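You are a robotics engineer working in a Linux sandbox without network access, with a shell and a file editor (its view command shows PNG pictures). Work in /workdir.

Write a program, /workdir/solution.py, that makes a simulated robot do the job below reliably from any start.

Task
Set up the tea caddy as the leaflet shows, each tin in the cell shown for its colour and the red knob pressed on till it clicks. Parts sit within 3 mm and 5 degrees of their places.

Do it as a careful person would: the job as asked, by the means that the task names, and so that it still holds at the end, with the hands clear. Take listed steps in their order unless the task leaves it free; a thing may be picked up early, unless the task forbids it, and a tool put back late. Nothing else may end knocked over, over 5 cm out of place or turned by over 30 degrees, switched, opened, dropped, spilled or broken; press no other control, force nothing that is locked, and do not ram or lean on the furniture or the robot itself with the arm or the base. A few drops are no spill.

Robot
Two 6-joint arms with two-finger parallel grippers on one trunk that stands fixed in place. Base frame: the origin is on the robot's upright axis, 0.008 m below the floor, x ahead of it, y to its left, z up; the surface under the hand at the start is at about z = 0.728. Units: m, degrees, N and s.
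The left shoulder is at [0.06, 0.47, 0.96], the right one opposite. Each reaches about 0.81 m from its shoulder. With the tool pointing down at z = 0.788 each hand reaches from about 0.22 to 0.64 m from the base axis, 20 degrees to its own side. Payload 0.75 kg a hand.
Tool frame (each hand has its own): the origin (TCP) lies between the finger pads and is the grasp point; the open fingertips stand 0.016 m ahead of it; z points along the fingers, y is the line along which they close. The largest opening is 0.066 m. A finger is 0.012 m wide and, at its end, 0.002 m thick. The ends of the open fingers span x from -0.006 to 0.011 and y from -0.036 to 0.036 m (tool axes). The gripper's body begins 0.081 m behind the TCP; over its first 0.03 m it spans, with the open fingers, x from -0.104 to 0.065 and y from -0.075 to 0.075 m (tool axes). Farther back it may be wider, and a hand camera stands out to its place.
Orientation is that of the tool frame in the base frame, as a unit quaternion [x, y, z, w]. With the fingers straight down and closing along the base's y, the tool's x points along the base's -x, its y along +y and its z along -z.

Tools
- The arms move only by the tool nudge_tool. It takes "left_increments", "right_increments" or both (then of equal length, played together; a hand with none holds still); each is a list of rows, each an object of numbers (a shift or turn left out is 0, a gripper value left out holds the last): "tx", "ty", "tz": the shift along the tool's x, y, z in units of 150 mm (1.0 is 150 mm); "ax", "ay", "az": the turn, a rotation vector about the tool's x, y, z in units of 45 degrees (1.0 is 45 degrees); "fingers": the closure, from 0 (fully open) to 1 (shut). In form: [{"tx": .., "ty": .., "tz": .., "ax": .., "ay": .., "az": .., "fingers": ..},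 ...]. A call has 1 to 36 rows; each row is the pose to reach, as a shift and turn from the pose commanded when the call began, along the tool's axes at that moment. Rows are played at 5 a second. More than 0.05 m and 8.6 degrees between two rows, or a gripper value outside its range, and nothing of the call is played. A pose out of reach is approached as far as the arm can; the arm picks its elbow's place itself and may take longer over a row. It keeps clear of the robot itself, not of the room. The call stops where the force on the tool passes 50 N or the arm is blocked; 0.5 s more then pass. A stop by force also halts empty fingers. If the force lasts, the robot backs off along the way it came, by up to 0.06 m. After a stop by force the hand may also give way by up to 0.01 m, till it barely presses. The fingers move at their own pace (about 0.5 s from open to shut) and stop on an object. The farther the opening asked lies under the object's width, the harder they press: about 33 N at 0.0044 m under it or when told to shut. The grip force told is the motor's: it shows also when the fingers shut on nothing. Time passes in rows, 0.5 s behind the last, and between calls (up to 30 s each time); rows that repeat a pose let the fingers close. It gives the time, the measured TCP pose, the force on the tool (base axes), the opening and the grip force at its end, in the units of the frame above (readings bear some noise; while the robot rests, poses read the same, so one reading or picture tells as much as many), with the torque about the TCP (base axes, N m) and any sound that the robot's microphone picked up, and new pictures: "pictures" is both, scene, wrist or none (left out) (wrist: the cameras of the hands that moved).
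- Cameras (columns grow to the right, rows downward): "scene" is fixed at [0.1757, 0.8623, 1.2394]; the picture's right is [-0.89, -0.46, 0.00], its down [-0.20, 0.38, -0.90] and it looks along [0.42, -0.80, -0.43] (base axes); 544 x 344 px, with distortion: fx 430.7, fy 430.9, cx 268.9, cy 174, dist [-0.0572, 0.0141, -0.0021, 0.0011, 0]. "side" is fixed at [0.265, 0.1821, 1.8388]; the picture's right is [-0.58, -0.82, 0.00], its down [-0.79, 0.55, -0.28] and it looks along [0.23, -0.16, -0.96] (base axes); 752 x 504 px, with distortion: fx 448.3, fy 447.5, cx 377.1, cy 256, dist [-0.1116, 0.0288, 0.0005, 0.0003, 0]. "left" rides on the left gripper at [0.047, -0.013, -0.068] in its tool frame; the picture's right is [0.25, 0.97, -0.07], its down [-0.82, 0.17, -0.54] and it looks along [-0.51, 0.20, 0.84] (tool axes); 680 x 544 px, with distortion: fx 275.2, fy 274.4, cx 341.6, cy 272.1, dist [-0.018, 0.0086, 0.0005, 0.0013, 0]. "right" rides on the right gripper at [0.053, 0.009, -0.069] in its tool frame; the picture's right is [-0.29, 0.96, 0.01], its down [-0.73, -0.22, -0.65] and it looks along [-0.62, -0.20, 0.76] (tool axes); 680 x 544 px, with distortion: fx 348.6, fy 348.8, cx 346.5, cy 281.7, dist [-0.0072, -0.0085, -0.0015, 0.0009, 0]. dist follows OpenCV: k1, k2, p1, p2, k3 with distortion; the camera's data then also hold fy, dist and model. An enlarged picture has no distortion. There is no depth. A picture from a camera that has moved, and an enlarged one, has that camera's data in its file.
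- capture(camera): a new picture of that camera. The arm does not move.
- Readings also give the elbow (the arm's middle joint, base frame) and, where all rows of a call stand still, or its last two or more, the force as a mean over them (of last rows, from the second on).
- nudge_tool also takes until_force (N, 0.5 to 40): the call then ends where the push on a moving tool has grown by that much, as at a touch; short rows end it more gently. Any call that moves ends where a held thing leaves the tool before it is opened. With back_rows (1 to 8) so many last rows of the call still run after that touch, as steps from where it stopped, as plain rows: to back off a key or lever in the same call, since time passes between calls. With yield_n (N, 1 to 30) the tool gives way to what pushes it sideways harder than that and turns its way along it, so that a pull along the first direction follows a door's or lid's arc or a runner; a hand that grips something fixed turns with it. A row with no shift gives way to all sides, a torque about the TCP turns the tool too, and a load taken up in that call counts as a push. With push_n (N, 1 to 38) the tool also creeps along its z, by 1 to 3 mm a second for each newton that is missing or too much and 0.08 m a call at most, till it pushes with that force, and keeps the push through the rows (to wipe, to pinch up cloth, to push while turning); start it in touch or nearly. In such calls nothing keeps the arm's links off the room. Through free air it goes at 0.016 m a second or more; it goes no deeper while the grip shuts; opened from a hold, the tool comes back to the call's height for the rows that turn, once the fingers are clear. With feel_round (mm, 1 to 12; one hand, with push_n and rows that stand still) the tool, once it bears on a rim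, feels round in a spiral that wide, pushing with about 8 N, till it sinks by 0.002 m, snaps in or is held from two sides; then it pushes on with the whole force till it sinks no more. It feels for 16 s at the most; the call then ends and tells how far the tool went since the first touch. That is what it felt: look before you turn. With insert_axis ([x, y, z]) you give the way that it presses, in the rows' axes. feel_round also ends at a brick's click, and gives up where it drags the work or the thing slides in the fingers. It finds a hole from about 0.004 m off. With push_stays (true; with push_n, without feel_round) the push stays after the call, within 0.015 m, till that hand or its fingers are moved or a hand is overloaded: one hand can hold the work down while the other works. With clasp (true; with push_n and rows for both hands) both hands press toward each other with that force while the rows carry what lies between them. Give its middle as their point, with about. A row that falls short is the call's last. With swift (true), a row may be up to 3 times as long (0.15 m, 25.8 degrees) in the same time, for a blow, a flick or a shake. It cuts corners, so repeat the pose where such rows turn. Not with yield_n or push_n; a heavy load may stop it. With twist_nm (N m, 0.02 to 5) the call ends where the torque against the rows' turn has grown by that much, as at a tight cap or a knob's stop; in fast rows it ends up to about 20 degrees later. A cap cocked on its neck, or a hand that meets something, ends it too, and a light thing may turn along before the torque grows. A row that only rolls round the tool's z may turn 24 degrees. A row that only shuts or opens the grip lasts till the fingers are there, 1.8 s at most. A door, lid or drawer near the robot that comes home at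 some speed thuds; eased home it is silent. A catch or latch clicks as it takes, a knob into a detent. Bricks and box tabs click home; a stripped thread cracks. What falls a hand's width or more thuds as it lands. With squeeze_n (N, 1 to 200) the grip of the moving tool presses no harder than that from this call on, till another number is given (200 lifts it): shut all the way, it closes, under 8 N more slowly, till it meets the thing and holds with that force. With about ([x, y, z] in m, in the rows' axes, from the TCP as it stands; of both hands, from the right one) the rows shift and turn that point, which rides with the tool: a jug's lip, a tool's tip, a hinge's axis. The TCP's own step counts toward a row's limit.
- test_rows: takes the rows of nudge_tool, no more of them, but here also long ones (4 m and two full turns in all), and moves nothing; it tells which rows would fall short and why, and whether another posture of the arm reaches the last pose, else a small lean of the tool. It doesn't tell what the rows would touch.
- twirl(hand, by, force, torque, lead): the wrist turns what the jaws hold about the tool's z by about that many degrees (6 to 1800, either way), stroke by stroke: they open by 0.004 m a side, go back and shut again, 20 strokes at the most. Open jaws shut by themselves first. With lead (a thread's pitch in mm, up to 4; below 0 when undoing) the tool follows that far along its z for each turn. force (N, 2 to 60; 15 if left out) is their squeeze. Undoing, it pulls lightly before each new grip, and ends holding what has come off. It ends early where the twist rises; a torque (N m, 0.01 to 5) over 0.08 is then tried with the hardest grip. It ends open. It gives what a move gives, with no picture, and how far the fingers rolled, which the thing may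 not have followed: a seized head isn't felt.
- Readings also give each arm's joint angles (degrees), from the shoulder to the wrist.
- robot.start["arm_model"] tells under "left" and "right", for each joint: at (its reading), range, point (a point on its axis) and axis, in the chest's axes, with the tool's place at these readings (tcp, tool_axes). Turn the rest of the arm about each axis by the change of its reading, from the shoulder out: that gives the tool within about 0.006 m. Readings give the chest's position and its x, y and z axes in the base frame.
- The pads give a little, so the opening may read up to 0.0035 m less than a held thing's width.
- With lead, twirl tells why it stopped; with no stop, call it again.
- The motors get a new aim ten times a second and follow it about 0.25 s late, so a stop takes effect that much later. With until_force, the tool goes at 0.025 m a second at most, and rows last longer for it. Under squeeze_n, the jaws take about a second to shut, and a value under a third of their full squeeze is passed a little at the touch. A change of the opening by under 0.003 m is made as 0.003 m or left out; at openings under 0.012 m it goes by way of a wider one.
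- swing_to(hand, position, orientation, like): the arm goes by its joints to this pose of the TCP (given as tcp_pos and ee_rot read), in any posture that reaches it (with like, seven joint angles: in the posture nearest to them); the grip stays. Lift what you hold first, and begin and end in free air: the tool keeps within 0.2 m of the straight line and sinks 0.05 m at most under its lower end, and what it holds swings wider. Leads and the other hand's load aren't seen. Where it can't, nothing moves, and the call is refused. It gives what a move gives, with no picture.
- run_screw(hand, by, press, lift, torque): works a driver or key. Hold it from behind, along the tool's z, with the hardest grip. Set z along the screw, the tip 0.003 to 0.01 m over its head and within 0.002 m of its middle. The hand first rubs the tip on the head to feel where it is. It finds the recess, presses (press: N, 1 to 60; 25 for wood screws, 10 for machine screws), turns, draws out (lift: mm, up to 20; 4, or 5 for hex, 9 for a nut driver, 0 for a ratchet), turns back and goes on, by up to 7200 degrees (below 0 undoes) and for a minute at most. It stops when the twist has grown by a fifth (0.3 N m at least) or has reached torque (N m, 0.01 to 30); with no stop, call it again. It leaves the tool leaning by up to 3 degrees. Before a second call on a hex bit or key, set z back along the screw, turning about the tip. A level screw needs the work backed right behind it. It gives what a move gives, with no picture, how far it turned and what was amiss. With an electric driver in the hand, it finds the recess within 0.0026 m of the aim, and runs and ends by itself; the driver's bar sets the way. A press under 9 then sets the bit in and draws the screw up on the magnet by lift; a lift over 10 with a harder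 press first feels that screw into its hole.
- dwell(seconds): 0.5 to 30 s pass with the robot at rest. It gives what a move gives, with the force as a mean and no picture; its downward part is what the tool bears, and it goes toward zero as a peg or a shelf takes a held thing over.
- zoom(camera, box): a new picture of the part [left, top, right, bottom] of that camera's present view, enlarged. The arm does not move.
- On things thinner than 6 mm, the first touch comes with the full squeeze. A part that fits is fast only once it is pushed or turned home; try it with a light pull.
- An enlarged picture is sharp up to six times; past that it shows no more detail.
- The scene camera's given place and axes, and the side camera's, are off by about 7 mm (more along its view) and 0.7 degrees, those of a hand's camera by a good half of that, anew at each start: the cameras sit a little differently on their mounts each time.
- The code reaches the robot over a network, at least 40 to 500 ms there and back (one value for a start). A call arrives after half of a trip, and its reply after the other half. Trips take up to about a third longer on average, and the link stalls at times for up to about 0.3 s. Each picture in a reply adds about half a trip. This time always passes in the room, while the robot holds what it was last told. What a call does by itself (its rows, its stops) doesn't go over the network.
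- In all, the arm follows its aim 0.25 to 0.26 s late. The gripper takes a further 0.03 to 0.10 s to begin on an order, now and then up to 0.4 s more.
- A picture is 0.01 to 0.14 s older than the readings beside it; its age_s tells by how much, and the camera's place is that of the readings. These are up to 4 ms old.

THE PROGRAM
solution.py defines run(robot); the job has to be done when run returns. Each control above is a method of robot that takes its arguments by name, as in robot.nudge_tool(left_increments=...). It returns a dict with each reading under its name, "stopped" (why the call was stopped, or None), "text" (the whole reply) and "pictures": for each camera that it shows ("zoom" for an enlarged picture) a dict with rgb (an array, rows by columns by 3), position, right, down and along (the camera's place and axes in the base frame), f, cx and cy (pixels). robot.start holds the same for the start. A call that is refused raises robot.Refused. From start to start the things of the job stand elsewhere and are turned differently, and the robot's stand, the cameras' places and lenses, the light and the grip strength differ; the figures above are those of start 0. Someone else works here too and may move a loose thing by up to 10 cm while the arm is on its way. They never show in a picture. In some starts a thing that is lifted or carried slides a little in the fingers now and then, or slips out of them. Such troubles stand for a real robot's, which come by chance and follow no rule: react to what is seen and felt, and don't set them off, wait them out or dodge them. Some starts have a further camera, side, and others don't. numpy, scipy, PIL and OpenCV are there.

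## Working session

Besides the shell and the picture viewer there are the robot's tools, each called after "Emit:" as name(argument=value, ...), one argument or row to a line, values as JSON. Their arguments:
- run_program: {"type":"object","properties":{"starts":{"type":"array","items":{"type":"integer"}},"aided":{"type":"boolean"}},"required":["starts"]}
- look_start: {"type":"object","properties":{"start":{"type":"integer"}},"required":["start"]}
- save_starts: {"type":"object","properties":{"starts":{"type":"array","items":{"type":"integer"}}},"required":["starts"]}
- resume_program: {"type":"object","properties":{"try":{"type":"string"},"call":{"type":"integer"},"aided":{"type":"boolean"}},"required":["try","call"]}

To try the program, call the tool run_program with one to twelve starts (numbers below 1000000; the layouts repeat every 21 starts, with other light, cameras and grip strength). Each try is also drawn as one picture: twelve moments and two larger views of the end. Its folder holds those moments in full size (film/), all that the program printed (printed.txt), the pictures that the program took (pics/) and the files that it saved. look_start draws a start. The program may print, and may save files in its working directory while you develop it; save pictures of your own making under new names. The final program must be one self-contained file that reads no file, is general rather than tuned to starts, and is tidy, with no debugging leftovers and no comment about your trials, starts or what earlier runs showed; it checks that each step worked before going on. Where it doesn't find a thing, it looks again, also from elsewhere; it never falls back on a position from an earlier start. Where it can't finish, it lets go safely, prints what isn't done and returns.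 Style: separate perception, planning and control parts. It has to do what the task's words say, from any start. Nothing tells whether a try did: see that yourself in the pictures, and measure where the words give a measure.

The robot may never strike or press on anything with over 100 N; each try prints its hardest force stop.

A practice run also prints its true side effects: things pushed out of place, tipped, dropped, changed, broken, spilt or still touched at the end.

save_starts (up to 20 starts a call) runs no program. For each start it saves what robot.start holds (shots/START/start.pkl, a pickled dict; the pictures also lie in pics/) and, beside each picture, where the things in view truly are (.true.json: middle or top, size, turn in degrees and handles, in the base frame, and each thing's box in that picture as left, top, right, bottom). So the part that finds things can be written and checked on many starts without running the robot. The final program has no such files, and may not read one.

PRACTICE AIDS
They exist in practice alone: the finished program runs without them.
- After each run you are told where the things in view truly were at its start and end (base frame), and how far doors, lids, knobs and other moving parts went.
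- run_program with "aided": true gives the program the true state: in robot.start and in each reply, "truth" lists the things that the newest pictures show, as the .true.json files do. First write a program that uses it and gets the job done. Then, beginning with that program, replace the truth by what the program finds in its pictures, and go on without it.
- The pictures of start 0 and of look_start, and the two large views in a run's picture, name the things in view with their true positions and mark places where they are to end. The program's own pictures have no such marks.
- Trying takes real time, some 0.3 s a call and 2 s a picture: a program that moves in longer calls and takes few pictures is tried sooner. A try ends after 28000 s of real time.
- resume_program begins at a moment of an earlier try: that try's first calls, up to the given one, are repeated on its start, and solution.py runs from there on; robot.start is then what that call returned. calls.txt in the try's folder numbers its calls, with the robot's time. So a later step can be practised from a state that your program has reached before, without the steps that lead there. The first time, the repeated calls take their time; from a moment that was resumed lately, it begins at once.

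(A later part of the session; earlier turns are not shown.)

```bash
cd /workdir && cat src/j_skills.py
```

```text
# =============================================================================
# Skills: looking, taking and leaving, each checked as it goes
# =============================================================================

# How far things may be off from where they are thought to be.
STANDING = spreads((3, 3, 1), (0.3, 0.3, 1))
STANDING_ROUND = spreads((3, 3, 1), (0.3, 0.3, 0))
LYING_ROUND = spreads(3, (1, 1, 0))
SLOTTED = spreads((2.5, 1.5, 1.5), (1.5, 0.5, 1))
IN_HAND = spreads((2, 0.4, 2), (1.2, 2.5, 1))
SEATED = spreads((0.8, 0.6, 2.5), (0.5, 1.5, 0.4))
IN_CELL = spreads((2, 2, 0.5), (0.2, 0.2, 0))
THREADED = spreads((0.4, 0.4, 3), (0.08, 0.08, 0))
PUSHED = spreads((2, 2, 0.2), (0.02, 0.02, 0.8))


def resting_spread(part):
    if isinstance(part.shape, Turned):
        return STANDING_ROUND if part.upright else LYING_ROUND
    return STANDING if part.parent is None else SLOTTED


class Skills:
    def __init__(self, robot):
        self.rig, self.world = Rig(robot), World()
        self.left, self.right = self.arms = self.rig.arms
        self.eyes = Eyes(robot, self.world, self.arms)
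        self.planner = Planner(self.world, self.arms)

    # ---- moving about ----

    def move_by(self, arm, way):
        self.rig.follow({arm: arm.line(shift(way) @ arm.tool.T, 8 * MM)})

    def withdraw(self, arm):
        """Leave the work by the way that the hand came in."""
        if arm.exit:
            (direction, point), arm.exit = arm.exit, None
            distance = (point - arm.tool.p) @ direction
            while distance > 3 * MM and arm.chain.strain(shift(distance * direction) @ arm.tool.T) > 1.2:
                distance -= 5 * MM
            if distance > 3 * MM:
                self.move_by(arm, distance * direction)

    def back_off(self, arm, distance):
        arm.exit = -arm.tool.T[:3, 2], apply(arm.tool.T, -distance * Z)
        self.withdraw(arm)

    def part_hands(self):
        """The robot refuses to move arms that are too close to each other, except apart."""
        for arm in (arm for arm in self.arms if not arm.held):
            for way in self.planner.ways_apart(arm)[:3]:
                with contextlib.suppress(Stopped):
                    self.move_by(arm, way)
                    return

    def travel(self, arm, goal, width=None, make_way=True):
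        self.withdraw(arm)
        path, other = self.planner.route(arm, goal, width), self.rig.other(arm)
        crowded = self.planner.other_arm(arm).gap(self.planner.ghost(arm, goal, width).outer, 35 * MM) < 30 * MM
        if (path is None or crowded) and make_way and not other.held:
            self.retire(other, make_way=False)
            path = self.planner.route(arm, goal, width)
        if path is None:
            raise Trouble(f"no free way for the {arm.name} hand")
        arm.trim = pose()
        self.rig.follow({arm: path}, None if width is None else {arm: width})

    def hover(self, arm, T, way_out, width=None):
        """Travel to where the straight way in to the tool pose T begins."""
        self.travel(arm, shift(way_out) @ T, width)
        arm.exit = unit(way_out), T[:3, 3] + way_out

    def look_from(self, arm, eye, target, roll=0, width=OPENING, make_way=True):
        """Aim the camera at a spot on the table; places are those for the left arm, mirrored for the right."""
        mirror = np.array([1, arm.chain.side, 1])
        T = self.planner.gaze(arm.chain, mirror * eye, mirror * (*target, self.world.table), roll * arm.chain.side)
        self.travel(arm, T, width, make_way)

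    def retire(self, arm, make_way=True):
        self.look_from(arm, (0.30, 0.36, 1.13), (0.42, 0.25), 0, None, make_way)

    def stand_back(self, arm):
        """Take the hand out of the way if that can be done; one that holds the rod in a post has to stay."""
        if not self.threading(arm):
            with contextlib.suppress(Trouble):
                self.retire(arm)

    # ---- keeping track of things ----

    def watch(self, arm, points, distance=0.24, elevation=35, crowd=(), ignore=(), along=None, away_from=()):
        """Put the arm's camera where it sees the points, and not near any of the places away_from."""
        poses = (T for T in self.planner.viewpoints(arm, points, distance, elevation, crowd, ignore, along)
                 if all(norm((T @ arm.chain.mount)[:3, 3] - eye) > 0.13 for eye in away_from))
        for T in itertools.islice(poses, 12):
            if self.planner.route(arm, T, OPENING) is not None:
                self.travel(arm, T, OPENING)
                return True
        return False

    def review(self, suspect, unseen):
        """Look at all that is near a thing's last place from several sides, and search for what has gone."""
        world, views = self.world, []
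        spot = np.array([*suspect.middle[:2], world.table])
        points = spot + corners((-0.05, -0.05, 0.09), (0.05, 0.05, 0.12))
        free = sorted((arm for arm in self.arms if not arm.held), key=lambda arm: norm(arm.chain.shoulder - spot))
        for reach, arm in zip((0.17, 0.3, 0.5), itertools.cycle(free)):
            self.stand_back(self.rig.other(arm))
            for _ in range(3):
                if self.watch(arm, points, 0.3, 58, self.rig.other(arm).bodies, away_from=[view.camera.p for view in views]):
                    views.append(self.eyes.shot(arm).view)
            near = [b for b in world.known if b.parent is None and b is not world.rest and b.distance(spot[None])[0] < reach]
            for body in self.eyes.gone(views, near, update=True):
                world.lose(body)
            if (suspect.parent or unseen and suspect in world.small) and not world.missing:
                world.lose(suspect)
            if views and world.missing:
                find_lost(Search(views, world, spot, (reach, reach)), world)
            if views and not world.missing:
                return
        if world.missing:
            raise Unseen(world.missing[0])

    def threading(self, arm):
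        return arm.held is self.world.rod and self.world.rod_to_go is not None

    def holder_of(self, part):
        return next((arm for arm in self.arms if part and arm.held is part), None)

    def hand_for(self, part):
        return self.holder_of(part) or min(self.arms, key=lambda arm: norm(part.middle - arm.chain.shoulder))

    def in_hand(self, arm):
        return spread_about(arm.held, arm.tool.T @ shift(PINCH), IN_HAND)

    def track_held(self, arm, views, others, optional=(), looseness=1.0):
        """Update the held part's pose in the hand, and the poses of the other bodies."""
        part, before = arm.held, arm.held.local
        try:
            self.eyes.track(views, {**others, part: looseness * self.in_hand(arm)}, set(optional) - {part})
        except Unseen as trouble:
            if trouble.body is part:
                self.eyes.find_in_hand(arm, views, self.in_hand(arm))
            self.eyes.track(views, {**others, part: looseness * self.in_hand(arm)}, optional)
        swivel = norm(difference(before, part.local)[3:])
        if swivel > 10 * DEG:
            raise Trouble(f"the {part.name} has swivelled in the fingers")
        if part.shape in (TIN, KNOB) and swivel < 4.5 * DEG:   # pictures tell their tilt only roughly
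            top = part.shape.vertices[:, 2].max() * part.scale * Z
            part.local = shift(apply(part.local, top) - apply(before, top)) @ before

    def check_hold(self, arm):
        """The fingers' opening tells whether the part is between them."""
        part = arm.held
        if not arm.grips(thickness_of(part, inverse(part.local))):
            arm.held = None
            self.world.lose(part)
            raise Unseen(part)

    # ---- taking and leaving parts ----

    def size_up(self, arm, part, spread):
        """Look at a part from close by, and at its neighbours; return how far it is from where it was."""
        small, before = self.world.small, part.middle
        doubtful = part in small and (part.shape is KNOB or not part.upright)
        views = self.eyes.views(arm, part.outside(part.shape.vertices) if doubtful else None)
        if doubtful and self.eyes.lies_otherwise(views, part):
            raise Trouble(f"the {part.name} lies another way round")
        self.eyes.track(views, {part: spread})
        for body in self.eyes.gone(views[:1], [b for b in small if b is not part and norm(b.p - part.p) < 0.2]):
            raise Unseen(body)
        return norm(part.middle - before)

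    def reach_for(self, arm, part, grip, station, spread):
        """Bring the open fingers round the part, once it has been seen at rest."""
        def goal(share):
            return shift(share * station.way_out) @ grasp_pose(part, grip)

        self.hover(arm, goal(0), station.way_out, station.width)
        for _ in range(5):
            moved = self.size_up(arm, part, spread)
            self.rig.settle(arm, goal(1), 3 * MM)
            if moved < 6 * MM:
                break
        for share in (35 * MM / norm(station.way_out), 0) if norm(station.way_out) > 60 * MM else (0,):
            self.rig.settle(arm, goal(share), 2 * MM)
            self.eyes.track(self.eyes.views(arm), {part: 0.4 * spread}, least=0.2)
        self.rig.settle(arm, goal(0), 1.2 * MM)

    def take(self, arm, part, grip):
        self.rig.grip({arm: 0})
        if not arm.grips(thickness_of(part, grip)):
            self.let_go(arm, min(arm.width + 8 * MM, OPENING))
            raise Unseen(part)
        off = difference(pose(), inverse(arm.tool.T) @ part.T @ grip) * (1, 0, 1, 0, 1, 0)
        part.put(arm.tool.T @ twist(off) @ inverse(grip), arm.tool)
        arm.held, arm.taken = part, part.local

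    def let_go(self, arm, width, onto=None):
        if arm.held:
            arm.held.put(arm.held.T, onto)
        arm.held = None
        self.rig.grip({arm: width})
        self.rig.reset_aim(arm, arm.aim)

    def take_over(self, taker, grip, station):
        """Take the part out of the other hand, which then backs off."""
        giver = self.rig.other(taker)
        self.reach_for(taker, giver.held, grip, station, self.in_hand(giver))
        self.take(taker, giver.held, grip)
        giver.held = taker.exit = None
        self.let_go(giver, min(giver.width + 20 * MM, OPENING))
        self.back_off(giver, 45 * MM)

    def pick(self, move):
        arm, part = move.arm, move.part
        if arm.held is not part:
            part.put(move.poses[0], part.parent)
            self.reach_for(arm, part, move.grip, move.source, resting_spread(part))
            self.take(arm, part, move.grip)

    def fetch(self, move):
        """Take the part, unless it is in the hand, and hold it where its way in begins."""
        arm = move.arm
        self.pick(move)
        self.withdraw(arm)
        self.check_hold(arm)
        self.hover(arm, move.poses[-1] @ inverse(move.part.local), move.target.way_out)
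        self.check_hold(arm)

    def park(self, move):
        """Put a tin or the knob on a free spot."""
        arm, part = move.arm, move.part
        self.fetch(move)
        self.track_held(arm, self.eyes.views(arm), {}, [part])
        goal = move.poses[-1] @ inverse(part.local)
        self.rig.settle(arm, shift(14 * MM * Z) @ goal, 3 * MM)
        self.rig.feed(arm, shift(-2 * MM * Z) @ goal, -Z, force=2.0)
        self.rig.relax(arm)
        self.let_go(arm, move.target.width)
        part.put(shift((part.p - move.poses[-1][:3, 3]) * (1, 1, 0)) @ move.poses[-1])
        self.withdraw(arm)
        self.eyes.track(self.eyes.views(arm), {part: resting_spread(part)})

    def slide(self, move):
        """Draw the rack, the caddy or the rod over the table."""
        arm, body, goal = move.arm, move.part, move.poses[-1]
        start, middle = body.T, body.middle
        self.pick(move)
        try:
            self.rig.play({arm: arm.aims_for(arm.line(goal @ inverse(body.local), 3 * MM))})
        finally:
            self.rig.relax(arm)
            self.let_go(arm, move.target.width)
            body.put(pose(turn(Z * yaw_of(body.T @ inverse(start))), (*body.middle[:2], middle[2])) @ shift(-middle) @ start)
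        self.withdraw(arm)
        self.eyes.track(self.eyes.views(arm), {body: 2 * resting_spread(body)})

    def carry(self, caddy, way, grips):
        """Both hands take the caddy by its posts."""
        rig, table = self.rig, self.world.table
        for arm, (grip, station, _) in grips.items():
            self.reach_for(arm, caddy, grip, station, STANDING)
        rig.grip({arm: 0 for arm in self.arms})
        holds = {arm: inverse(caddy.T) @ arm.tool.T for arm in self.arms}

        def held():
            return [arm for arm, (_, _, thickness) in grips.items() if arm.grips(thickness)]

        try:
            for leg in (way[:1], way[:1], way[1:6], way[6:]):
                if len(held()) < 2:
                    raise Unseen(caddy)
                poses = [T for A, B in zip([caddy.T, *leg], leg) for T in steps_between(A, B, 14 * MM)]
                rig.follow({arm: [arm.chain.readings_for(T @ hold @ inverse(arm.trim)) for T in poses]
                            for arm, hold in holds.items()})
                caddy.put(leg[-1])
        finally:
            with contextlib.suppress(Trouble):
                rig.set_down({arm: table + holds[arm][2, 3] for arm in held()})
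            spot = np.mean([(arm.tool.T @ inverse(hold))[:2, 3] for arm, hold in holds.items()], axis=0)
            caddy.put(pose(turn(Z * yaw_of(caddy.T)), (*spot, table)))
            for arm, (_, station, _) in grips.items():
                arm.forget_leads()
                rig.relax(arm)
                self.let_go(arm, station.width)
            for arm in self.arms:
                self.back_off(arm, 55 * MM)
        self.eyes.track(self.eyes.views(self.left) + self.eyes.views(self.right), {caddy: STANDING})
```

```bash
cd /workdir && sed -n 1,260p src/k_job.py
```

```text
# =============================================================================
# The job
# =============================================================================

ATTEMPTS = 10
FAULTS = (Trouble, ValueError, LookupError, cv2.error)   # a degenerate picture or fit counts as trouble too


class Job(Skills):
    def __init__(self, robot):
        super().__init__(robot)
        self.shots, self.surveyed, self.order, self.bench, self.rack_home = [], False, None, None, None

    # ---- getting to know the scene ----

    def survey(self):
        """Look over the table with both hands; each further survey adds pictures from other places."""
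        world, again = self.world, len(self.shots) // (2 * len(SURVEY))
        aside = 0.05 * bool(again) * turn(Z * 2.1 * again) @ X
        for arm in self.arms:
            self.rig.reset_aim(arm)
        for arm in sorted(self.arms, key=lambda a: -a.tool.p[2]):
            self.retire(arm)
        for arm in self.arms:
            for eye, target, roll, width in SURVEY:
                self.look_from(arm, eye + aside / 2, target + 2 * aside[:2], roll, width * MM)
                self.shots.append(self.eyes.shot(arm))
            self.retire(arm)
        shots = self.shots[-4 * len(SURVEY):]
        if world.caddy.lost:
            for arm in self.arms:
                calibrate_mount(arm.chain, [shot for shot in shots if shot.limb.chain is arm.chain])
            calibrate_arms([arm.chain for arm in self.arms], shots, world)
        for arm in self.arms:
            arm.place()
        views = [shot.view for shot in shots]
        self.order = self.order or read_leaflet(views, world)
        find_lost(Search(views, world), world)
        if world.missing or not self.order:
            raise Trouble(f"the {world.missing[0].name if world.missing else 'leaflet'} isn't found")
        self.shots, self.surveyed = [], True

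    # ---- keeping the caddy within reach ----

    def clear_bench(self):
        """Stand aside the tins and the knob where they would be too close to the caddy, and lay the rod aside."""
        ghost, rod, parked = self.world.caddy.copy_at(self.bench), self.world.rod, []
        if rod.parent is None and ghost.distance(rod.outside(ROD.skin)).min() < 6 * MM:
            self.pick(plan_slide(self.planner, self.arms, rod, shift(45 * MM * Z) @ rod.T))
            self.lay_down(self.holder_of(rod), [ghost])
        for _ in range(8):
            near = [b for b in self.world.small if b not in parked and ghost.distance(b.outside(b.shape.skin)).min() < 35 * MM]
            if not near:
                return
            arm = self.hand_for(near[0])
            if arm.held:
                self.lay_down(arm, [ghost])
            move = plan_access(self.planner, arm, near[0], [arm], [ghost])
            self.park(move)
            parked.append(move.part)
        raise Trouble("there is no room for the caddy")

    def users_of(self, part):
        """The hands that have to reach a parked part."""
        return list({self.hand_for(part), self.left}) if part is self.world.knob else [self.hand_for(part)]

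    def bring_caddy(self):
        """Both hands have to reach all of the caddy from above; bring it near, and back if it gets moved."""
        def on_bench():
            return self.bench is not None and np.all(np.abs(difference(self.bench, caddy.T)) < spreads((20, 20, 6), (3, 3, 9)))

        caddy = self.world.caddy
        for _ in range(4):
            if not on_bench():
                self.bench = work_place(self.planner, caddy)
            if on_bench():
                return
            self.clear_bench()
            free = [arm for arm in self.arms if not arm.held]
            plans = (plan_carry(self.planner, caddy, self.bench, room * MM) for room in (36, 25, 14) if len(free) == 2)
            plan = next(filter(None, plans), None)
            if plan:
                self.carry(caddy, *plan)
                continue
            far = len(free) == 2 and norm(caddy.p - self.bench[:3, 3]) > 0.13
            try:
                move = plan_drawing_near(self.planner, caddy) if far else plan_slide(self.planner, free, caddy, self.bench)
            except Trouble:
                return   # the work is tried where the caddy stands
            self.stand_back(self.rig.other(move.arm))
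            self.slide(move)

    # ---- dividers, card and tins ----

    def align(self, arm, focus, optional=()):
        """Measure where the held part and the caddy are, with both cameras."""
        self.check_hold(arm)
        views = self.eyes.views(arm) + self.eyes.views(self.rig.other(arm), focus)
        self.track_held(arm, views, {self.world.caddy: PUSHED}, optional)

    def post_watcher(self, move, focus):
        """Put the other hand's camera on the focus points, out of the way of the move and across its own camera's view."""
        hand = self.planner.ghost(move.arm, move.poses[-1] @ move.grip, move.target.width)
        if not self.watch(self.rig.other(move.arm), focus, crowd=move.arm.bodies + hand.bodies, ignore=[move.part],
                          along=hand.tool.T[:3, 1]):
            raise Trouble(f"no place from which to watch the {move.part.name}")

    def leave_seated(self, move, seat, spread):
        """Let go, back off and return how far the part sits from its seat, in the seat's axes."""
        arm, part, caddy = move.arm, move.part, self.world.caddy
        self.check_hold(arm)
        self.let_go(arm, move.target.width, caddy)
        part.local = seat
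        self.move_by(arm, 45 * MM * Z)
        views = self.eyes.views(arm) + self.eyes.views(self.rig.other(arm), part.outside(part.shape.vertices))
        self.eyes.track(views, {caddy: PUSHED, part: spread}, least=0.3)
        return difference(seat, part.local)

    def insert(self, arm, seat, depth, foot, focus):
        """Guide the held plate's foot into grooves whose mouths lie `depth` above its seat."""
        plate, caddy, rig = arm.held, self.world.caddy, self.rig

        def goal(rise):
            return caddy.T @ shift(rise * Z) @ seat @ inverse(plate.local)

        self.align(arm, focus)
        for slack in np.linspace(3, 5, 4) * MM:
            rig.settle(arm, goal(depth + 7 * MM), 2.5 * MM, apply(plate.local, foot))
            self.align(arm, focus)
            rig.settle(arm, goal(depth + 2.5 * MM), 1.1 * MM, apply(plate.local, foot))
            if rig.feed(arm, goal(-0.5 * MM), -Z, plate.local[:3, 3]) < slack:
                rig.relax(arm)
                self.align(arm, focus, [plate])
                if rig.feed(arm, goal(slack - MM), -Z, plate.local[:3, 3]) < slack:
                    return
        raise Trouble(f"the {plate.name} doesn't go in")

    def plan_plate(self, plate, target):
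        """A move for a divider or the card; if need be, the rack is drawn near or the plate changes hands."""
        if self.holder_of(plate) and self.planner.variety > 1:
            self.pass_on(plate, target)
        arm, rack = self.hand_for(plate), self.world.rack
        move = plan_move(self.planner, arm, plate, target, 10)
        if move is None and plate.parent is rack and plate.upright:
            self.rack_home = rack.T if self.rack_home is None else self.rack_home
            self.slide(plan_slide(self.planner, [arm], rack, nearer_rack(self.planner, arm, rack, plate, target)))
        for _ in range(4):
            move = move or plan_move(self.planner, self.hand_for(plate), plate, target)
            if move:
                return move
            self.pass_on(plate, target)
        raise Trouble(f"no grip for the {plate.name}")

    def pass_on(self, plate, target):
        """The other hand takes a fallen or badly held plate: so that it can slot it in, or else by its bottom edge."""
        giver = self.hand_for(plate)
        if not giver.held:
            self.pick(plan_lift(self.planner, giver, plate))
        exchange = partial(plan_exchange, self.planner, giver, self.rig.other(giver))
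        move = exchange(grips_on(plate), target) or exchange(bottom_grips(plate))
        if move is None:
            raise Trouble(f"the hands can't pass the {plate.name}")
        self.travel(giver, move.poses[0] @ inverse(plate.local))
        self.check_hold(giver)
        self.track_held(giver, self.eyes.views(giver), {})
        self.take_over(move.arm, move.grip, move.source)

    def slot_in(self, plate, seat):
        """Lower a divider or the card into its grooves."""
        caddy = self.world.caddy
        foot = np.outer((-1, 0, 1), X) * plate.shape.vertices[:, 0].max() * plate.scale

        def seated():
            return plate.parent is caddy and plate.upright and any(
                np.abs(apply(plate.local, foot) - apply(T, foot)).max() < 2.8 * MM for T in spun(seat, 2))

        if seated():
            return
        depth = RIM * MM * caddy.scale - seat[2, 3]
        hover = ((POST_TOP if plate.shape is LONG else RIM) * caddy.scale + 12) * MM
        move = self.plan_plate(plate, Station(twins(plate, caddy.T @ seat), hover * Z, thickness_of(plate) + 8 * MM))
        seat = inverse(caddy.T) @ move.poses[-1]
        focus = apply(move.poses[-1], np.vstack([foot + (depth + rise * MM) * Z for rise in (3, 25)]))
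        self.fetch(move)
        self.post_watcher(move, focus)
        self.insert(move.arm, seat, depth, foot, focus)
        if apply(twist(self.leave_seated(move, seat, SEATED)), foot)[:, 2].max() > 2.5 * MM:
            raise Trouble(f"the {plate.name} isn't down")

    def return_rack(self):
        rack = self.world.rack
        if self.rack_home is not None and norm(rack.p - self.rack_home[:3, 3]) > 25 * MM:
            self.slide(plan_slide(self.planner, [self.left], rack, self.rack_home))

    def plan_small(self, arm, part, target):
        """A move for a tin or the knob; things are first stood elsewhere if that gives a better grip."""
        for bound in (20,) * 4 if part.parent else (4, 8, 12, 20, 20):
            move = plan_move(self.planner, arm, part, target, bound)
            if move:
                return move
            giver = self.hand_for(part)
            self.park(giver is not arm and plan_handover(self.planner, giver, arm, part, target)
                      or plan_access(self.planner, giver, part, self.users_of(part)))
        raise Trouble(f"no grip for the {part.name}")

    def off_middle(self, tin, cell):
        return norm(tin.local[:3, 3] - cell[:3, 3]) if tin.parent is self.world.caddy and tin.upright else np.inf

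    def stand_in(self, tin, cell):
        """Stand a tin in its cell, and take it up again while it stands too far from the middle."""
        for within in (1.3, 1.5, 1.7, 1.9, 2.2):
            if self.off_middle(tin, cell) > within * MM:
                self.lower_tin(tin, cell)
        if self.off_middle(tin, cell) > 2.6 * MM:
            raise Trouble(f"the {tin.name} stands off the middle of its cell")

    def lower_tin(self, tin, cell):
        arm, caddy, rig = self.hand_for(tin), self.world.caddy, self.rig
        inside = self.off_middle(tin, cell) < 15 * MM
        target = Station(spun(caddy.T @ cell), (TIN_HEIGHT * tin.scale + 20) * MM * Z, thickness_of(tin) + 8 * MM)
        move = self.plan_small(arm, tin, target)
        seat = inverse(caddy.T) @ move.poses[-1]
        focus = apply(move.poses[-1], corners((-18, -18, 55), (18, 18, TIN_HEIGHT)) * MM * tin.scale)

        def goal(rise):
            return shift(rise * Z) @ caddy.T @ seat @ inverse(tin.local)

        (self.pick if inside else self.fetch)(move)
        self.post_watcher(move, focus)
        if not inside:
            self.align(arm, focus)
            for rise in (target.way_out[2] - 5 * MM, RIM * MM):
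                rig.settle(arm, goal(rise), 2.5 * MM, tin.local[:3, 3])
        rig.settle(arm, goal(7 * MM), 2.5 * MM, tin.local[:3, 3])
        self.align(arm, focus, [tin])
        for within in np.geomspace(0.8, 2, 9) * MM:
            rig.follow({arm: arm.line(goal(2 * MM))})
            if norm(difference(shift(2 * MM * Z) @ caddy.T @ seat, tin.T)[:3] * (1, 1, 0.5)) < within:
                break
        self.leave_seated(move, seat, IN_CELL)

    def check_tins(self, limits):
        """Measure all the tins, since later work may have shifted one; each round has its limit (mm)."""
        caddy, tins = self.world.caddy, [self.world.tins[colour] for colour in self.order]
        cells = dict(zip(tins, self.world.seats(TIN)))
        for tin in sorted(tins, key=lambda tin: not self.holder_of(tin)):
            if self.off_middle(tin, cells[tin]) > 15 * MM:
                self.stand_in(tin, cells[tin])
        for limit in limits:
            lids = np.array([tin.at(0, 0, TIN_HEIGHT + 2) for tin in tins])
            for arm in self.arms:
                self.watch(arm, lids, 0.26, 50, self.rig.other(arm).bodies)
            self.eyes.track(self.eyes.views(self.left, lids) + self.eyes.views(self.right, lids),
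                            {caddy: PUSHED, **dict.fromkeys(tins, 0.5 * IN_CELL)}, tins)
            shifted = [tin for tin in tins if self.off_middle(tin, cells[tin]) > limit * MM]
            for tin in shifted:
                self.stand_in(tin, cells[tin])
            if not shifted:
```

```bash
cd /workdir && sed -n 261,510p src/k_job.py
```

```text
                return

    # ---- the handle ----

    def lead_through(self, move, face):
        """Lead the rod through the post whose near face lies at this x of the caddy.

        The caddy slides away when the rod catches, so each stretch is checked by eye.
        """
        arm, rod, caddy, rig = move.arm, move.part, self.world.caddy, self.rig
        seat, tip = inverse(caddy.T) @ move.poses[-1], ROD_LENGTH * MM * rod.scale * Z
        depth, shoulder = face * MM * caddy.scale - apply(seat, tip)[0], (ROD_STUB + 3) * MM * rod.scale
        focus = caddy.outside(corners((face + 3, -10, HOLE - 10), (face + 40, 10, HOLE + 10)) * MM)

        def to_go():
            return (inverse(caddy.T) @ rod.T - seat)[0, 3]

        def goal(back):
            aside = min(catches // 2, 1.5) * MM * turn(X * 2.4 * catches) @ Z * (back > depth - shoulder - 10 * MM)
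            return caddy.T @ shift(back * X + aside) @ seat @ inverse(rod.local)

        self.post_watcher(move, focus)
        self.align(arm, focus)
        for catches in range(8):
            if to_go() > depth:
                rig.settle(arm, goal(depth + 7 * MM), 2.5 * MM, apply(rod.local, tip))
                self.align(arm, focus)
            rig.settle(arm, goal(min(to_go() + 5 * MM, depth + 2.5 * MM)), 1.1 * MM, apply(rod.local, tip))
            aimed = to_go()
            while to_go() < aimed + 3.5 * MM:
                if to_go() < 3 * MM:
                    return
                aimed = depth - shoulder - 5 * MM if to_go() > depth - shoulder else to_go() - 60 * MM
                aimed = aimed if aimed > 6 * MM else -0.5 * MM
                rig.feed(arm, goal(aimed), -caddy.T[:3, 0], apply(rod.local, tip))
                rig.relax(arm)
                self.align(arm, focus, [rod])
        raise Trouble("the rod doesn't go in")

    def plan_rod(self):
        """The two hands' moves with the rod; a fallen one is first drawn clear, and a badly held one laid down."""
        rod = self.world.rod
        for _ in range(4):
            moves = plan_threading(self.planner, self.world.caddy, rod)
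            if moves:
                return moves
            if self.right.held:
                self.lay_down(self.right)
            elif self.world.rod_to_go is None:
                self.slide(plan_drawing_clear(self.planner, rod))
        raise Trouble("no grip for the rod")

    def thread_rod(self):
        """The right hand leads the rod through its post; the left takes it over and leads it through the other."""
        world, caddy, rod, left, right = self.world, self.world.caddy, self.world.rod, self.left, self.right
        if rod.parent is caddy and world.rod_to_go is not None and world.rod_to_go < 5:
            return
        if not left.held:
            first, second = self.plan_rod()
            if first:
                (self.fetch if world.rod_to_go is None else self.pick)(first)
                right.exit = unit(first.target.way_out), (first.poses[-1] @ first.grip)[:3, 3] + first.target.way_out
                self.lead_through(first, LENGTH + POST)
            rod.local = rod.local @ pose(turn(Z * yaw_of(inverse(rod.T) @ second.poses[-1])))
            above = Station([rod.T], -45 * MM * (rod.T @ second.grip)[:3, 2], second.target.width)
            if right.held:
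                self.take_over(left, second.grip, above)
            else:
                self.reach_for(left, rod, second.grip, above, LYING_ROUND)
                self.take(left, rod, second.grip)
                left.exit = None
        move = plan_rod_home(self.planner, caddy, rod)
        seat = inverse(caddy.T) @ move.poses[-1]
        self.lead_through(move, -LENGTH)
        self.leave_seated(move, seat, THREADED)

    def touch(self, arm, part, z, facing):
        """Bring the fingertips close to the end face of the rod or the knob."""
        move, rod = plan_touch(self.planner, arm, part, z, facing), self.world.rod
        grip = inverse(part.T) @ move.poses[0] @ move.grip
        self.hover(arm, part.T @ grip, move.source.way_out, OPENING)
        self.eyes.track(self.eyes.views(arm), {self.world.caddy: PUSHED, rod: THREADED}, [rod])
        self.rig.grip({arm: move.source.width})
        self.rig.settle(arm, shift(0.1 * move.source.way_out) @ part.T @ grip, 1.5 * MM)
        return grip

    def slip_on(self, on_stub):
        """Feel lightly for the stub with the knob's bore; on_stub gives the tool's pose at a distance from home."""
        left, knob, rod, axis = self.left, self.world.knob, self.world.rod, self.world.rod.T[:3, 2]
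        for misses in range(7):
            self.check_hold(left)
            self.track_held(left, self.eyes.views(left), {self.world.caddy: PUSHED, rod: THREADED}, [rod, knob], 0.3)
            aside = shift(min(misses // 2, 2) * MM * turn(axis * 2.4 * misses) @ Z)
            self.rig.settle(left, aside @ on_stub(15 * MM), 0.9 * MM, knob.local[:3, 3])
            if self.rig.feed(left, aside @ on_stub(4 * MM), -axis, knob.local[:3, 3], force=2.0, stride=4 * MM) < 3 * MM:
                return
            self.move_by(left, 14 * MM * axis)
        raise Trouble("the knob doesn't go onto the rod")

    def squeeze_handle(self, goals):
        """Press knob and rod together ever harder, until the knob clicks."""
        rig, axis = self.rig, self.world.rod.T[:3, 2]
        joints = {arm: arm.line(goal)[-1] for arm, goal in goals.items()}
        try:
            for force in (0, 2, *range(4, 29, 3)):
                rig.ease({arm: arm.pressing_aim(-force * arm.chain.side * axis, q=q) for arm, q in joints.items()})
                if rig.clicks or rig.reply["left_force"] @ axis > 33:
                    break
        finally:
            rig.relax(*self.arms)

    def fit_knob(self):
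        """The left hand presses the knob on while the right one backs the rod's head."""
        rig, left, right = self.rig, self.left, self.right
        caddy, knob, rod = self.world.caddy, self.world.knob, self.world.rod
        seat = shift((ROD_LENGTH - ROD_STUB) * MM * rod.scale * Z)

        def home():
            """The rod's pose when its head lies against the post."""
            return rod.T @ shift(difference(rod.local, rod_seat(caddy))[2] * Z)

        def on_stub(back):
            return home() @ shift(back * Z) @ seat @ inverse(knob.local)

        if knob.parent is not rod:
            target = Station(spun(home() @ seat), 50 * MM * rod.T[:3, 2], thickness_of(knob) + 16 * MM, crowd=pressing_room())
            move = self.plan_small(left, knob, target)
            seat = inverse(home()) @ move.poses[-1]
            focus = apply(move.poses[-1], corners((-14, -14, 2), (14, 14, 50)) * MM)
            self.fetch(move)
            self.post_watcher(move, focus)
            self.align(left, focus)
            rig.settle(left, on_stub(32 * MM), 2 * MM, knob.local[:3, 3])
            self.align(left, focus)
            backing = self.touch(right, rod, 0, -1)
            rig.feed(right, home() @ shift(-MM * Z) @ backing, rod.T[:3, 2], force=1.5)
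            rig.clicks = 0
            self.slip_on(on_stub)
            self.squeeze_handle({left: on_stub(3 * MM), right: home() @ backing})
            self.let_go(left, target.width, rod)
            knob.local = seat
        elif not rig.clicks:
            backing, pressing = self.touch(right, rod, 0, -1), self.touch(left, knob, KNOB_HEIGHT, 1)
            self.squeeze_handle({left: home() @ knob.local @ pressing, right: home() @ backing})
        for arm in self.arms:
            self.withdraw(arm)
        if not rig.clicks:
            self.eyes.track(self.eyes.views(left), {caddy: PUSHED, knob: THREADED})
            raise Trouble("the knob hasn't clicked")

    def clear_hands(self):
        for arm in self.arms:
            self.retire(arm)

    # ---- the order of the work, and what to do about trouble ----

    def steps(self):
        """The steps in the leaflet's order: a description, the action and the part that it needs."""
        world = self.world
        shorts = sorted(world.shorts, key=lambda plate: norm(plate.p - self.left.chain.shoulder))
        plates = zip([*shorts, world.long, world.card], [*world.seats(SHORT), *world.seats(LONG), *world.seats(CARD)])
        tins = zip([world.tins[colour] for colour in self.order], world.seats(TIN))
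        return [*((f"slot in the {plate.name}", partial(self.slot_in, plate, seat), plate) for plate, seat in plates),
                ("put the rack back", self.return_rack, None),
                *((f"stand the {tin.name} in its cell", partial(self.stand_in, tin, seat), tin) for tin, seat in tins),
                ("centre the tins", partial(self.check_tins, (1.8, 2.1, 2.4)), None),
                ("thread the rod", self.thread_rod, world.rod), ("press on the knob", self.fit_knob, world.knob),
                ("check the tins", partial(self.check_tins, (2.9,)), None), ("take the hands away", self.clear_hands, None)]

    def prepare(self, part):
        """Before work on a part, the hands hold nothing else, nor by a grip that keeps failing, and the caddy is near."""
        for arm in self.arms:
            failing = self.planner.variety and part.shape in (TIN, KNOB)
            if arm.held and (arm.held is not part or failing or (part is self.world.knob and arm is self.right)):
                if arm.held.shape in (TIN, KNOB):
                    self.park(plan_access(self.planner, arm, arm.held, self.users_of(arm.held)))
                else:
                    self.lay_down(arm)
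        if self.world.knob.parent is not self.world.rod and (part is self.world.knob or self.world.rod_to_go is None):
            self.bring_caddy()

    def recover(self, trouble, part):
        """Back out of the work and find out how things stand now."""
        if isinstance(trouble, Stopped):
            self.part_hands()
        for arm in sorted(self.arms, key=lambda arm: bool(arm.held)):
            if arm.held:
                with contextlib.suppress(Unseen):
                    self.check_hold(arm)
            self.withdraw(arm)
        if not self.surveyed:
            return
        for arm in self.arms if self.planner.variety else ():
            self.stand_back(arm)
        body = next(iter(self.world.missing), trouble.body if isinstance(trouble, Unseen) else part)
        if body and not self.holder_of(body):
            self.review(body, isinstance(trouble, Unseen))

    def attempt(self, action, part=None):
        troubles = []
        while len(troubles) < ATTEMPTS:
            repeats = sum(str(trouble) == str(troubles[-1]) for trouble in troubles[:-1])
            self.planner.variety = min(repeats, 3)
            try:
                if troubles:
                    self.recover(troubles[-1], part)
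                if part:
                    self.prepare(part)
                return action()
            except FAULTS as trouble:
                troubles.append(trouble)
                print(f"Trouble: {trouble}.")
        raise troubles[-1]

    def lay_down(self, arm, avoid=()):
        """Lower what the hand holds onto a free part of the table, and let go; a rod in a post is left there."""
        width = min(arm.width + 20 * MM, OPENING)
        self.withdraw(arm)
        goal = None if self.threading(arm) else plan_laying(self.planner, arm, avoid)
        if goal is not None:
            self.hover(arm, goal, 45 * MM * Z)
            self.rig.feed(arm, goal, -Z, force=2.0)
        self.let_go(arm, width)

    def give_up(self):
        for arm in self.arms:
            with contextlib.suppress(*FAULTS):
                if arm.held:
                    self.lay_down(arm)
                self.retire(arm)

    def work(self):
        steps = [("find the parts and set up the caddy", self.survey, None)]
        try:
            self.attempt(self.survey)
            steps = self.steps()
            while steps:
                self.attempt(*steps[0][1:])
                steps.pop(0)
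            print("The caddy is set up, and the knob has clicked.")
        except FAULTS as trouble:
            self.give_up()
            print(f"Stopped because {trouble}. Not done: {', '.join(name for name, _, _ in steps)}.")


def run(robot):
    Job(robot).work()
```

```bash
cd /workdir && cat dev/s.sh; ls runs | tail -30; grep -n "STOP\|Stopped\|stopped" runs/042_start289/log.txt | head; sed -n 1,200p dev/hooks.py
```

```text
awk -v a=$2 -v b=$3 '$1>=a && $1<=b' /workdir/runs/$1/log.txt | grep -v 'fit trial' | cut -c1-${4:-200} | sed 's/| hand.*//; s/over \[[^]]*\]//; s/^\([0-9]*\) [0-9]*s/\1/; s/  */ /g; s/-0\.0/0/g; s/ 0\.0/ 0/g'
039_start241
039_start242
039_start244
039_start247
039_start249
040_start249
041_start252
041_start253
041_start254
041_start256
041_start257
041_start258
041_start261
041_start264
041_start266
041_start267
041_start269
041_start271
042_start273
042_start274
042_start275
042_start276
042_start277
042_start279
042_start280
042_start281
042_start283
042_start284
042_start286
042_start289
303:250 474s !! ['stops so far: 1, the hardest at 50 N', 'stopped in row 2 (left hand): the force on the tool passed its limit at 50 N (the readings are from after the stop); the commanded pose is now the measured one'] [0.3724, 0.2936, 0.7346] [0.3456, -0.3252, 1.0517]
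306:252 476s PRINT 252 Trouble: stopped in row 2 (left hand): the force on the tool passed its limit at 50 N (the play<follow<settle<reach_for<pic
796:502 937s !! ['stops so far: 1, the hardest at 50 N', 'stopped in row 6 (right hand): the held thing left the tool; the commanded pose is now the measured one'] [0.3412, 0.3373, 1.0542] [0.4913, -0.2932, 0.7809]
834:520 972s !! ['stops so far: 1, the hardest at 50 N', 'stopped in row 7 (right hand): the held thing left the tool; the commanded pose is now the measured one'] [0.3422, 0.3376, 1.0528] [0.4963, -0.3021, 0.7817]
import sys,pickle,glob,time,traceback,functools
import sol; from truthy import *
sys.path.insert(0,'/workdir'); from mont import mont
np.set_printoptions(suppress=True,linewidth=200,precision=1)
_l=open('/workdir/dev/lib.py').read(); exec(_l[_l.index('def draw'):])
class G: forces=[]; n=0; t=0; log=None; truth=None; pics=True; dump=False; job=None
def log(*a): print(f'{G.n} {G.t:.0f}s',*a,file=G.log,flush=True)
def v(x): return '['+' '.join(f'{k:.1f}' for k in x)+']'
U=spreads(1,1)
class Proxy:
    def __init__(s,r): s.r=r; s.start=r.start; s.Refused=r.Refused
    def __getattr__(s,k):
        if k.startswith('__'): raise AttributeError(k)
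        def f(**kw):
            G.n+=1; r=getattr(s.r,k)(**kw); G.t=r.get('time',G.t)
            if r.get('truth'): G.truth=r['truth']
            odd=[l for l in r.get('text','').split('\n') if l and not l.startswith(('left_','right_','time','chest','truth')) and 'allow a turn' not in l]
            if odd and k in('nudge_tool','swing_to','dwell'): log('!!',str(odd)[:300],r.get('left_tcp_pos'),r.get('right_tcp_pos'))
            return r
        return f
    def __reduce__(s): return (int,())
def wrapm(cls,name,after=None,before=None):
    f=getattr(cls,name)
    @functools.wraps(f)
    def g(self,*a,**k):
        c=before(self,*a,**k) if before else None
        r=f(self,*a,**k)
        if after: after(self,r,c,*a,**k)
        return r
    setattr(cls,name,g)
def a_play(rig,r,c,aims,widths=None,**k):
    who=[f.name for f in traceback.extract_stack()[:-2] if f.name not in('g','follow')][-1]
    for a in aims: log('   .',who,a.name[0],len(aims[a]),v(a.tool.p/MM),'over',v((a.chain.forward(a.aim)-a.chain.forward(a.neutral(a.q)))[:3,3]/MM),'w',round(a.width/MM,1),'F',v(rig.reply[a.name+'_force']))
wrapm(Rig,'play',a_play)
def a_settle(rig,r,n,arm,goal,within=0,points=PINCH,*a,**k): log('  settle',G.n-n,v(np.reshape(apply(arm.tool.T,points)-apply(goal,points),(-1,3)).mean(0)/MM),v(difference(goal,arm.tool.T)[3:]/DEG))
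wrapm(Rig,'settle',a_settle,lambda *a,**k:G.n)
def a_feed(rig,r,n,arm,goal,way,point=PINCH,*a,**k): log('  feed',G.n-n,v((apply(arm.tool.T,point)-apply(goal,point))/MM))
wrapm(Rig,'feed',a_feed,lambda *a,**k:G.n)
def a_fit(eyes,fit,c,views,loose,*a,**k):
    who=[f.name for f in traceback.extract_stack()[:-2] if f.name not in('g','track')][-1]
    log('  fit',who,*[f'| {f.name} {"%d %.2f"%fit.support(f) if f in loose else ""} {v(difference(s,f.local)/U)}' for f,s in zip(fit.frames,fit.starts)])
    if G.dump or G.pics and min(fit.support(b)[1] for b in loose)<.4 and who!='find_in_hand': pickle.dump((views,list(loose),eyes.world),open(f'dump_{G.n:04d}.pkl','wb'))
    if G.pics: mont([draw(x,fit) for x in views],min(len(views),3),f'fit_{G.n:04d}.jpg')
wrapm(Eyes,'fit',a_fit)
def announce(name):
    def before(job,*a,**k): log(name.upper(),*[x.name for x in a if hasattr(x,'name')])
    wrapm(Job,name,None,before)
def checkpoint(job,step):
    pickle.dump((job,step,G.n),open(f'ck_{G.t:.1f}_{G.n}.pkl','wb')); log('CHECKPOINT',step)
def begin(robot):
    G.log=open('log.txt','w'); P=Proxy(robot); step=0
    if type(robot).__name__=='Mock': G.job=robot.job; G.job.rig.robot=P; G.n=0; return P,G.job,1
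    if robot.start.get('time',1)>0:
        for f in sorted(glob.glob(f'/workdir/runs/*/ck_{robot.start["time"]:.1f}_*.pkl'))[::-1]:
            job,step,G.n=pickle.load(open(f,'rb'))
            if norm(np.subtract(job.rig.reply['left_tcp_pos'],robot.start['left_tcp_pos']))<.002: break
        [a.__dict__.setdefault('taken',None) for a in job.arms]; job.rig.robot=job.eyes.robot=P; job.world.trunk.shape=TRUNK
        for b in job.world.things:
            b.shape={'caddy':CADDY,'knob':KNOB,'rod':ROD,'card':CARD,'short divider':SHORT,'long divider':LONG,'rack':RACK,"rod's rest":REST}.get(b.name,TIN)
    else: job=Job(P)
    G.job=job; return P,job,step

import copyreg
_S={id(getattr(sol,n)):n for n in 'CADDY KNOB ROD CARD SHORT LONG RACK REST TIN TRUNK'.split()}
def _shape(n): return getattr(sol,n)
def _red(s): return (_shape,(_S[id(s)],)) if id(s) in _S else object.__reduce_ex__(s,2)
for _c in(Blocks,Turned): copyreg.pickle(_c,_red)
def ck(run,n):
    return pickle.load(open(glob.glob(f'/workdir/runs/{run}/ck_*_{n}.pkl')[0],'rb'))[0]
def tr(f,*a):
    try: r=f(*a); return getattr(r,'cost',r is not None)
    except Trouble as e: return str(e)
```

```bash
cd /workdir && bash dev/s.sh 042_start289 238 252 170; cat > dev/fs.py <<'E'
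import re,glob,numpy as np,collections
P=re.compile(r'^(\d+) \d+s\s+\. (\w+) ([lr]) \d+ \[([^]]*)\] over \[([^]]*)\] w ([\d.]+) F \[([^]]*)\]')
R=[]
for f in glob.glob('runs/0[34][0-9]_*/log.txt'):
    if f<'runs/033':continue
    for l in open(f):
        m=P.match(l)
        if m and m[2]=='settle': R.append((f[5:-8],int(m[1]),m[3],*map(float,m[4].split()),*map(float,m[7].split()),float(m[6])))
A=np.array([r[3:] for r in R]); F=A[:,3:6]; print(len(A))
for k in range(3): print(np.percentile(F[:,k],[0,.01,.1,1,50,99,99.9,99.99,100]).round(1))
for r in sorted(R,key=lambda r:-r[8])[:25]: print(r)
E
python3 dev/fs.py
```

```text
238 . settle l 2 [373.4 289.4 782.9] w 57.0 F [1.9 -2.5 -1.7]
238 settle 1 [-1.3 -0.7 -0.3] [0.0 0.5 0.1]
239 . settle l 10 [372.1 292.0 734.4] w 57.9 F [-8.8 4.9 14.5]
240 . settle l 2 [372.2 292.0 734.4] w 58.1 F [-8.2 4.3 15.9]
241 . settle l 2 [372.2 292.1 734.3] w 58.1 F [-9.1 5.4 18.1]
242 . settle l 2 [372.3 292.1 734.3] w 58.1 F [-10.1 6.1 23.1]
243 . settle l 2 [372.3 292.1 734.3] w 58.1 F [-10.1 6.4 22.3]
244 . settle l 2 [372.3 292.1 734.3] w 58.3 F [-10.7 5.4 25.8]
244 settle 6 [-2.4 2.0 1.1] [0.4 0.6 0.3]
245 fit reach_for | long divider 178 0.77 [0.1 0.7 -0.1 0 0 0.1] 
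246 . settle l 2 [372.0 292.1 735.0] w 58.5 F [-13.7 8.8 33.1]
247 . settle l 2 [372.2 292.2 734.8] w 58.7 F [-17.6 10.7 37.2]
248 . settle l 2 [372.3 292.2 734.8] w 58.7 F [-17.9 10.4 40.2]
249 . settle l 2 [372.4 292.2 734.8] w 59.0 F [-19.8 12.5 42.9]
250 !! ['stops so far: 1, the hardest at 50 N', 'stopped in row 2 (left hand): the force on the tool passed its limit at 50 N (the readings are from after the stop);
251 !! ['stops so far: 1, the hardest at 50 N'] [0.3729, 0.2937, 0.7346] [0.3456, -0.3252, 1.0517]
252 !! ['stops so far: 1, the hardest at 50 N'] [0.3729, 0.2937, 0.7346] [0.3456, -0.3252, 1.0517]
252 PRINT 252 Trouble: stopped in row 2 (left hand): the force on the tool passed its limit at 50 N (the play<follow<settle<reach_for<pic
252 RECOVER long divider
9542
[-19.8 -18.   -9.   -7.1   0.2   7.3   9.    9.6   9.8]
[-8.9 -8.9 -7.9 -6.   0.1  6.8  9.1 10.8 12.5]
[-5.6 -5.3 -4.7 -3.6  0.1 18.4 31.2 40.3 42.9]
('042_start289', 249, 'l', 372.4, 292.2, 734.8, -19.8, 12.5, 42.9, 59.0)
('042_start289', 248, 'l', 372.3, 292.2, 734.8, -17.9, 10.4, 40.2, 58.7)
('042_start289', 247, 'l', 372.2, 292.2, 734.8, -17.6, 10.7, 37.2, 58.7)
('042_start289', 281, 'l', 380.0, 273.4, 734.5, -6.7, -0.2, 34.1, 57.9)
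('042_start289', 282, 'l', 380.0, 273.4, 734.5, -7.5, 0.5, 34.0, 57.9)
('042_start289', 246, 'l', 372.0, 292.1, 735.0, -13.7, 8.8, 33.1, 58.5)
('039_start249', 492, 'l', 380.9, -2.6, 888.1, -2.8, 4.0, 32.9, 4.7)
('039_start249', 460, 'l', 374.9, 5.6, 888.9, -3.7, 5.9, 31.6, 4.7)
('042_start289', 280, 'l', 380.0, 273.4, 734.5, -5.7, 1.4, 31.6, 57.9)
('039_start249', 478, 'l', 377.9, 0.4, 888.6, -1.2, 0.2, 31.4, 4.7)
('039_start249', 458, 'l', 375.0, 5.9, 888.9, -1.0, 4.4, 31.1, 4.7)
('039_start249', 442, 'l', 370.3, 9.4, 889.3, -1.6, 3.4, 30.8, 4.7)
('039_start249', 417, 'l', 369.3, 13.7, 890.2, 2.2, -1.1, 30.7, 4.3)
('039_start249', 419, 'l', 369.3, 13.6, 890.2, -0.7, 0.5, 30.2, 4.3)
('039_start249', 459, 'l', 375.0, 5.8, 888.9, -1.3, 4.1, 30.2, 4.7)
('039_start249', 414, 'l', 369.7, 13.7, 890.2, 2.8, 0.2, 29.7, 4.3)
('039_start249', 415, 'l', 369.7, 13.7, 890.2, 1.9, 1.2, 29.7, 4.3)
('039_start249', 398, 'l', 371.6, 13.9, 890.3, 0.2, 2.7, 29.6, 4.3)
('039_start249', 480, 'l', 377.7, 0.3, 888.5, -1.6, 0.1, 29.6, 4.3)
('039_start249', 416, 'l', 369.7, 13.6, 890.2, 2.4, -0.2, 29.5, 4.3)
('039_start249', 493, 'l', 380.8, -2.7, 888.0, -1.3, 3.3, 29.5, 4.7)
('039_start249', 399, 'l', 371.4, 13.8, 890.3, 2.2, 0.3, 29.3, 4.3)
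('039_start249', 477, 'l', 377.9, 0.4, 888.6, -2.1, 0.0, 28.9, 4.7)
('039_start249', 461, 'l', 374.6, 5.6, 888.9, -2.4, 4.9, 28.7, 4.7)
('039_start249', 400, 'l', 371.2, 13.8, 890.3, 2.2, 1.1, 28.2, 4.3)
```

```bash
cd /workdir && cat >> dev/fs.py <<'E'
print('----')
C=collections.defaultdict(list)
for r in R:
    if r[8]>6.5: C[r[0]].append((r[1],round(r[5]),round(r[8]),round(r[9])))
for k,v in sorted(C.items()): print(k,len(v),v[:7])
E
python3 dev/fs.py | sed -n '/----/,$p' | cut -c1-220; cat dev/t77.out
```

```text
----
033_start105 9 [(188, 783, 8, 13), (189, 783, 9, 13), (190, 783, 9, 13), (192, 783, 9, 13), (193, 783, 11, 13), (194, 783, 13, 13), (195, 784, 12, 13)]
033_start106 4 [(236, 779, 9, 13), (237, 780, 9, 13), (239, 779, 9, 13), (240, 780, 8, 13)]
033_start113 4 [(219, 762, 11, 13), (220, 762, 9, 13), (221, 762, 10, 13), (222, 762, 11, 13)]
033_start117 3 [(194, 782, 8, 13), (195, 782, 9, 13), (196, 782, 10, 13)]
035_start162 9 [(205, 768, 7, 13), (206, 768, 8, 13), (207, 768, 8, 13), (209, 769, 8, 13), (210, 768, 10, 13), (211, 768, 11, 13), (212, 768, 12, 13)]
039_start235 5 [(230, 784, 7, 13), (231, 784, 7, 13), (232, 784, 9, 13), (233, 784, 8, 13), (234, 784, 10, 13)]
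039_start237 11 [(222, 782, 8, 13), (223, 782, 8, 13), (224, 782, 10, 13), (225, 782, 9, 13), (226, 782, 13, 13), (228, 782, 14, 13), (229, 782, 13, 13)]
039_start242 3 [(218, 774, 9, 13), (219, 774, 7, 13), (220, 774, 10, 13)]
039_start249 96 [(267, 781, 19, 12), (268, 781, 22, 11), (360, 891, 11, 4), (361, 891, 11, 4), (362, 891, 14, 4), (363, 891, 15, 4), (364, 891, 15, 4)]
041_start252 10 [(200, 785, 7, 13), (201, 785, 10, 13), (202, 785, 12, 13), (203, 785, 8, 13), (205, 785, 12, 13), (206, 785, 10, 13), (207, 785, 15, 13)]
041_start257 4 [(224, 780, 11, 13), (225, 780, 10, 13), (226, 780, 12, 13), (227, 779, 14, 13)]
041_start264 10 [(204, 782, 8, 13), (205, 782, 9, 13), (206, 782, 8, 13), (207, 782, 8, 13), (209, 782, 9, 13), (210, 782, 8, 13), (211, 782, 12, 13)]
041_start267 3 [(198, 767, 10, 13), (199, 768, 10, 13), (200, 768, 11, 13)]
042_start273 22 [(224, 785, 8, 13), (225, 784, 10, 13), (226, 784, 10, 13), (227, 785, 11, 13), (228, 785, 12, 13), (230, 785, 16, 13), (231, 785, 14, 13)]
042_start274 3 [(248, 778, 9, 13), (249, 778, 8, 13), (279, 778, 7, 13)]
042_start284 8 [(250, 774, 7, 13), (251, 774, 7, 13), (252, 774, 7, 13), (253, 774, 9, 13), (256, 773, 7, 13), (258, 772, 10, 13), (259, 773, 12, 13)]
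042_start289 22 [(239, 734, 14, 58), (240, 734, 16, 58), (241, 734, 18, 58), (242, 734, 23, 58), (243, 734, 22, 58), (244, 734, 26, 58), (246, 735, 33, 58)]
15 [('red tin', 7)] orange 0.004
```

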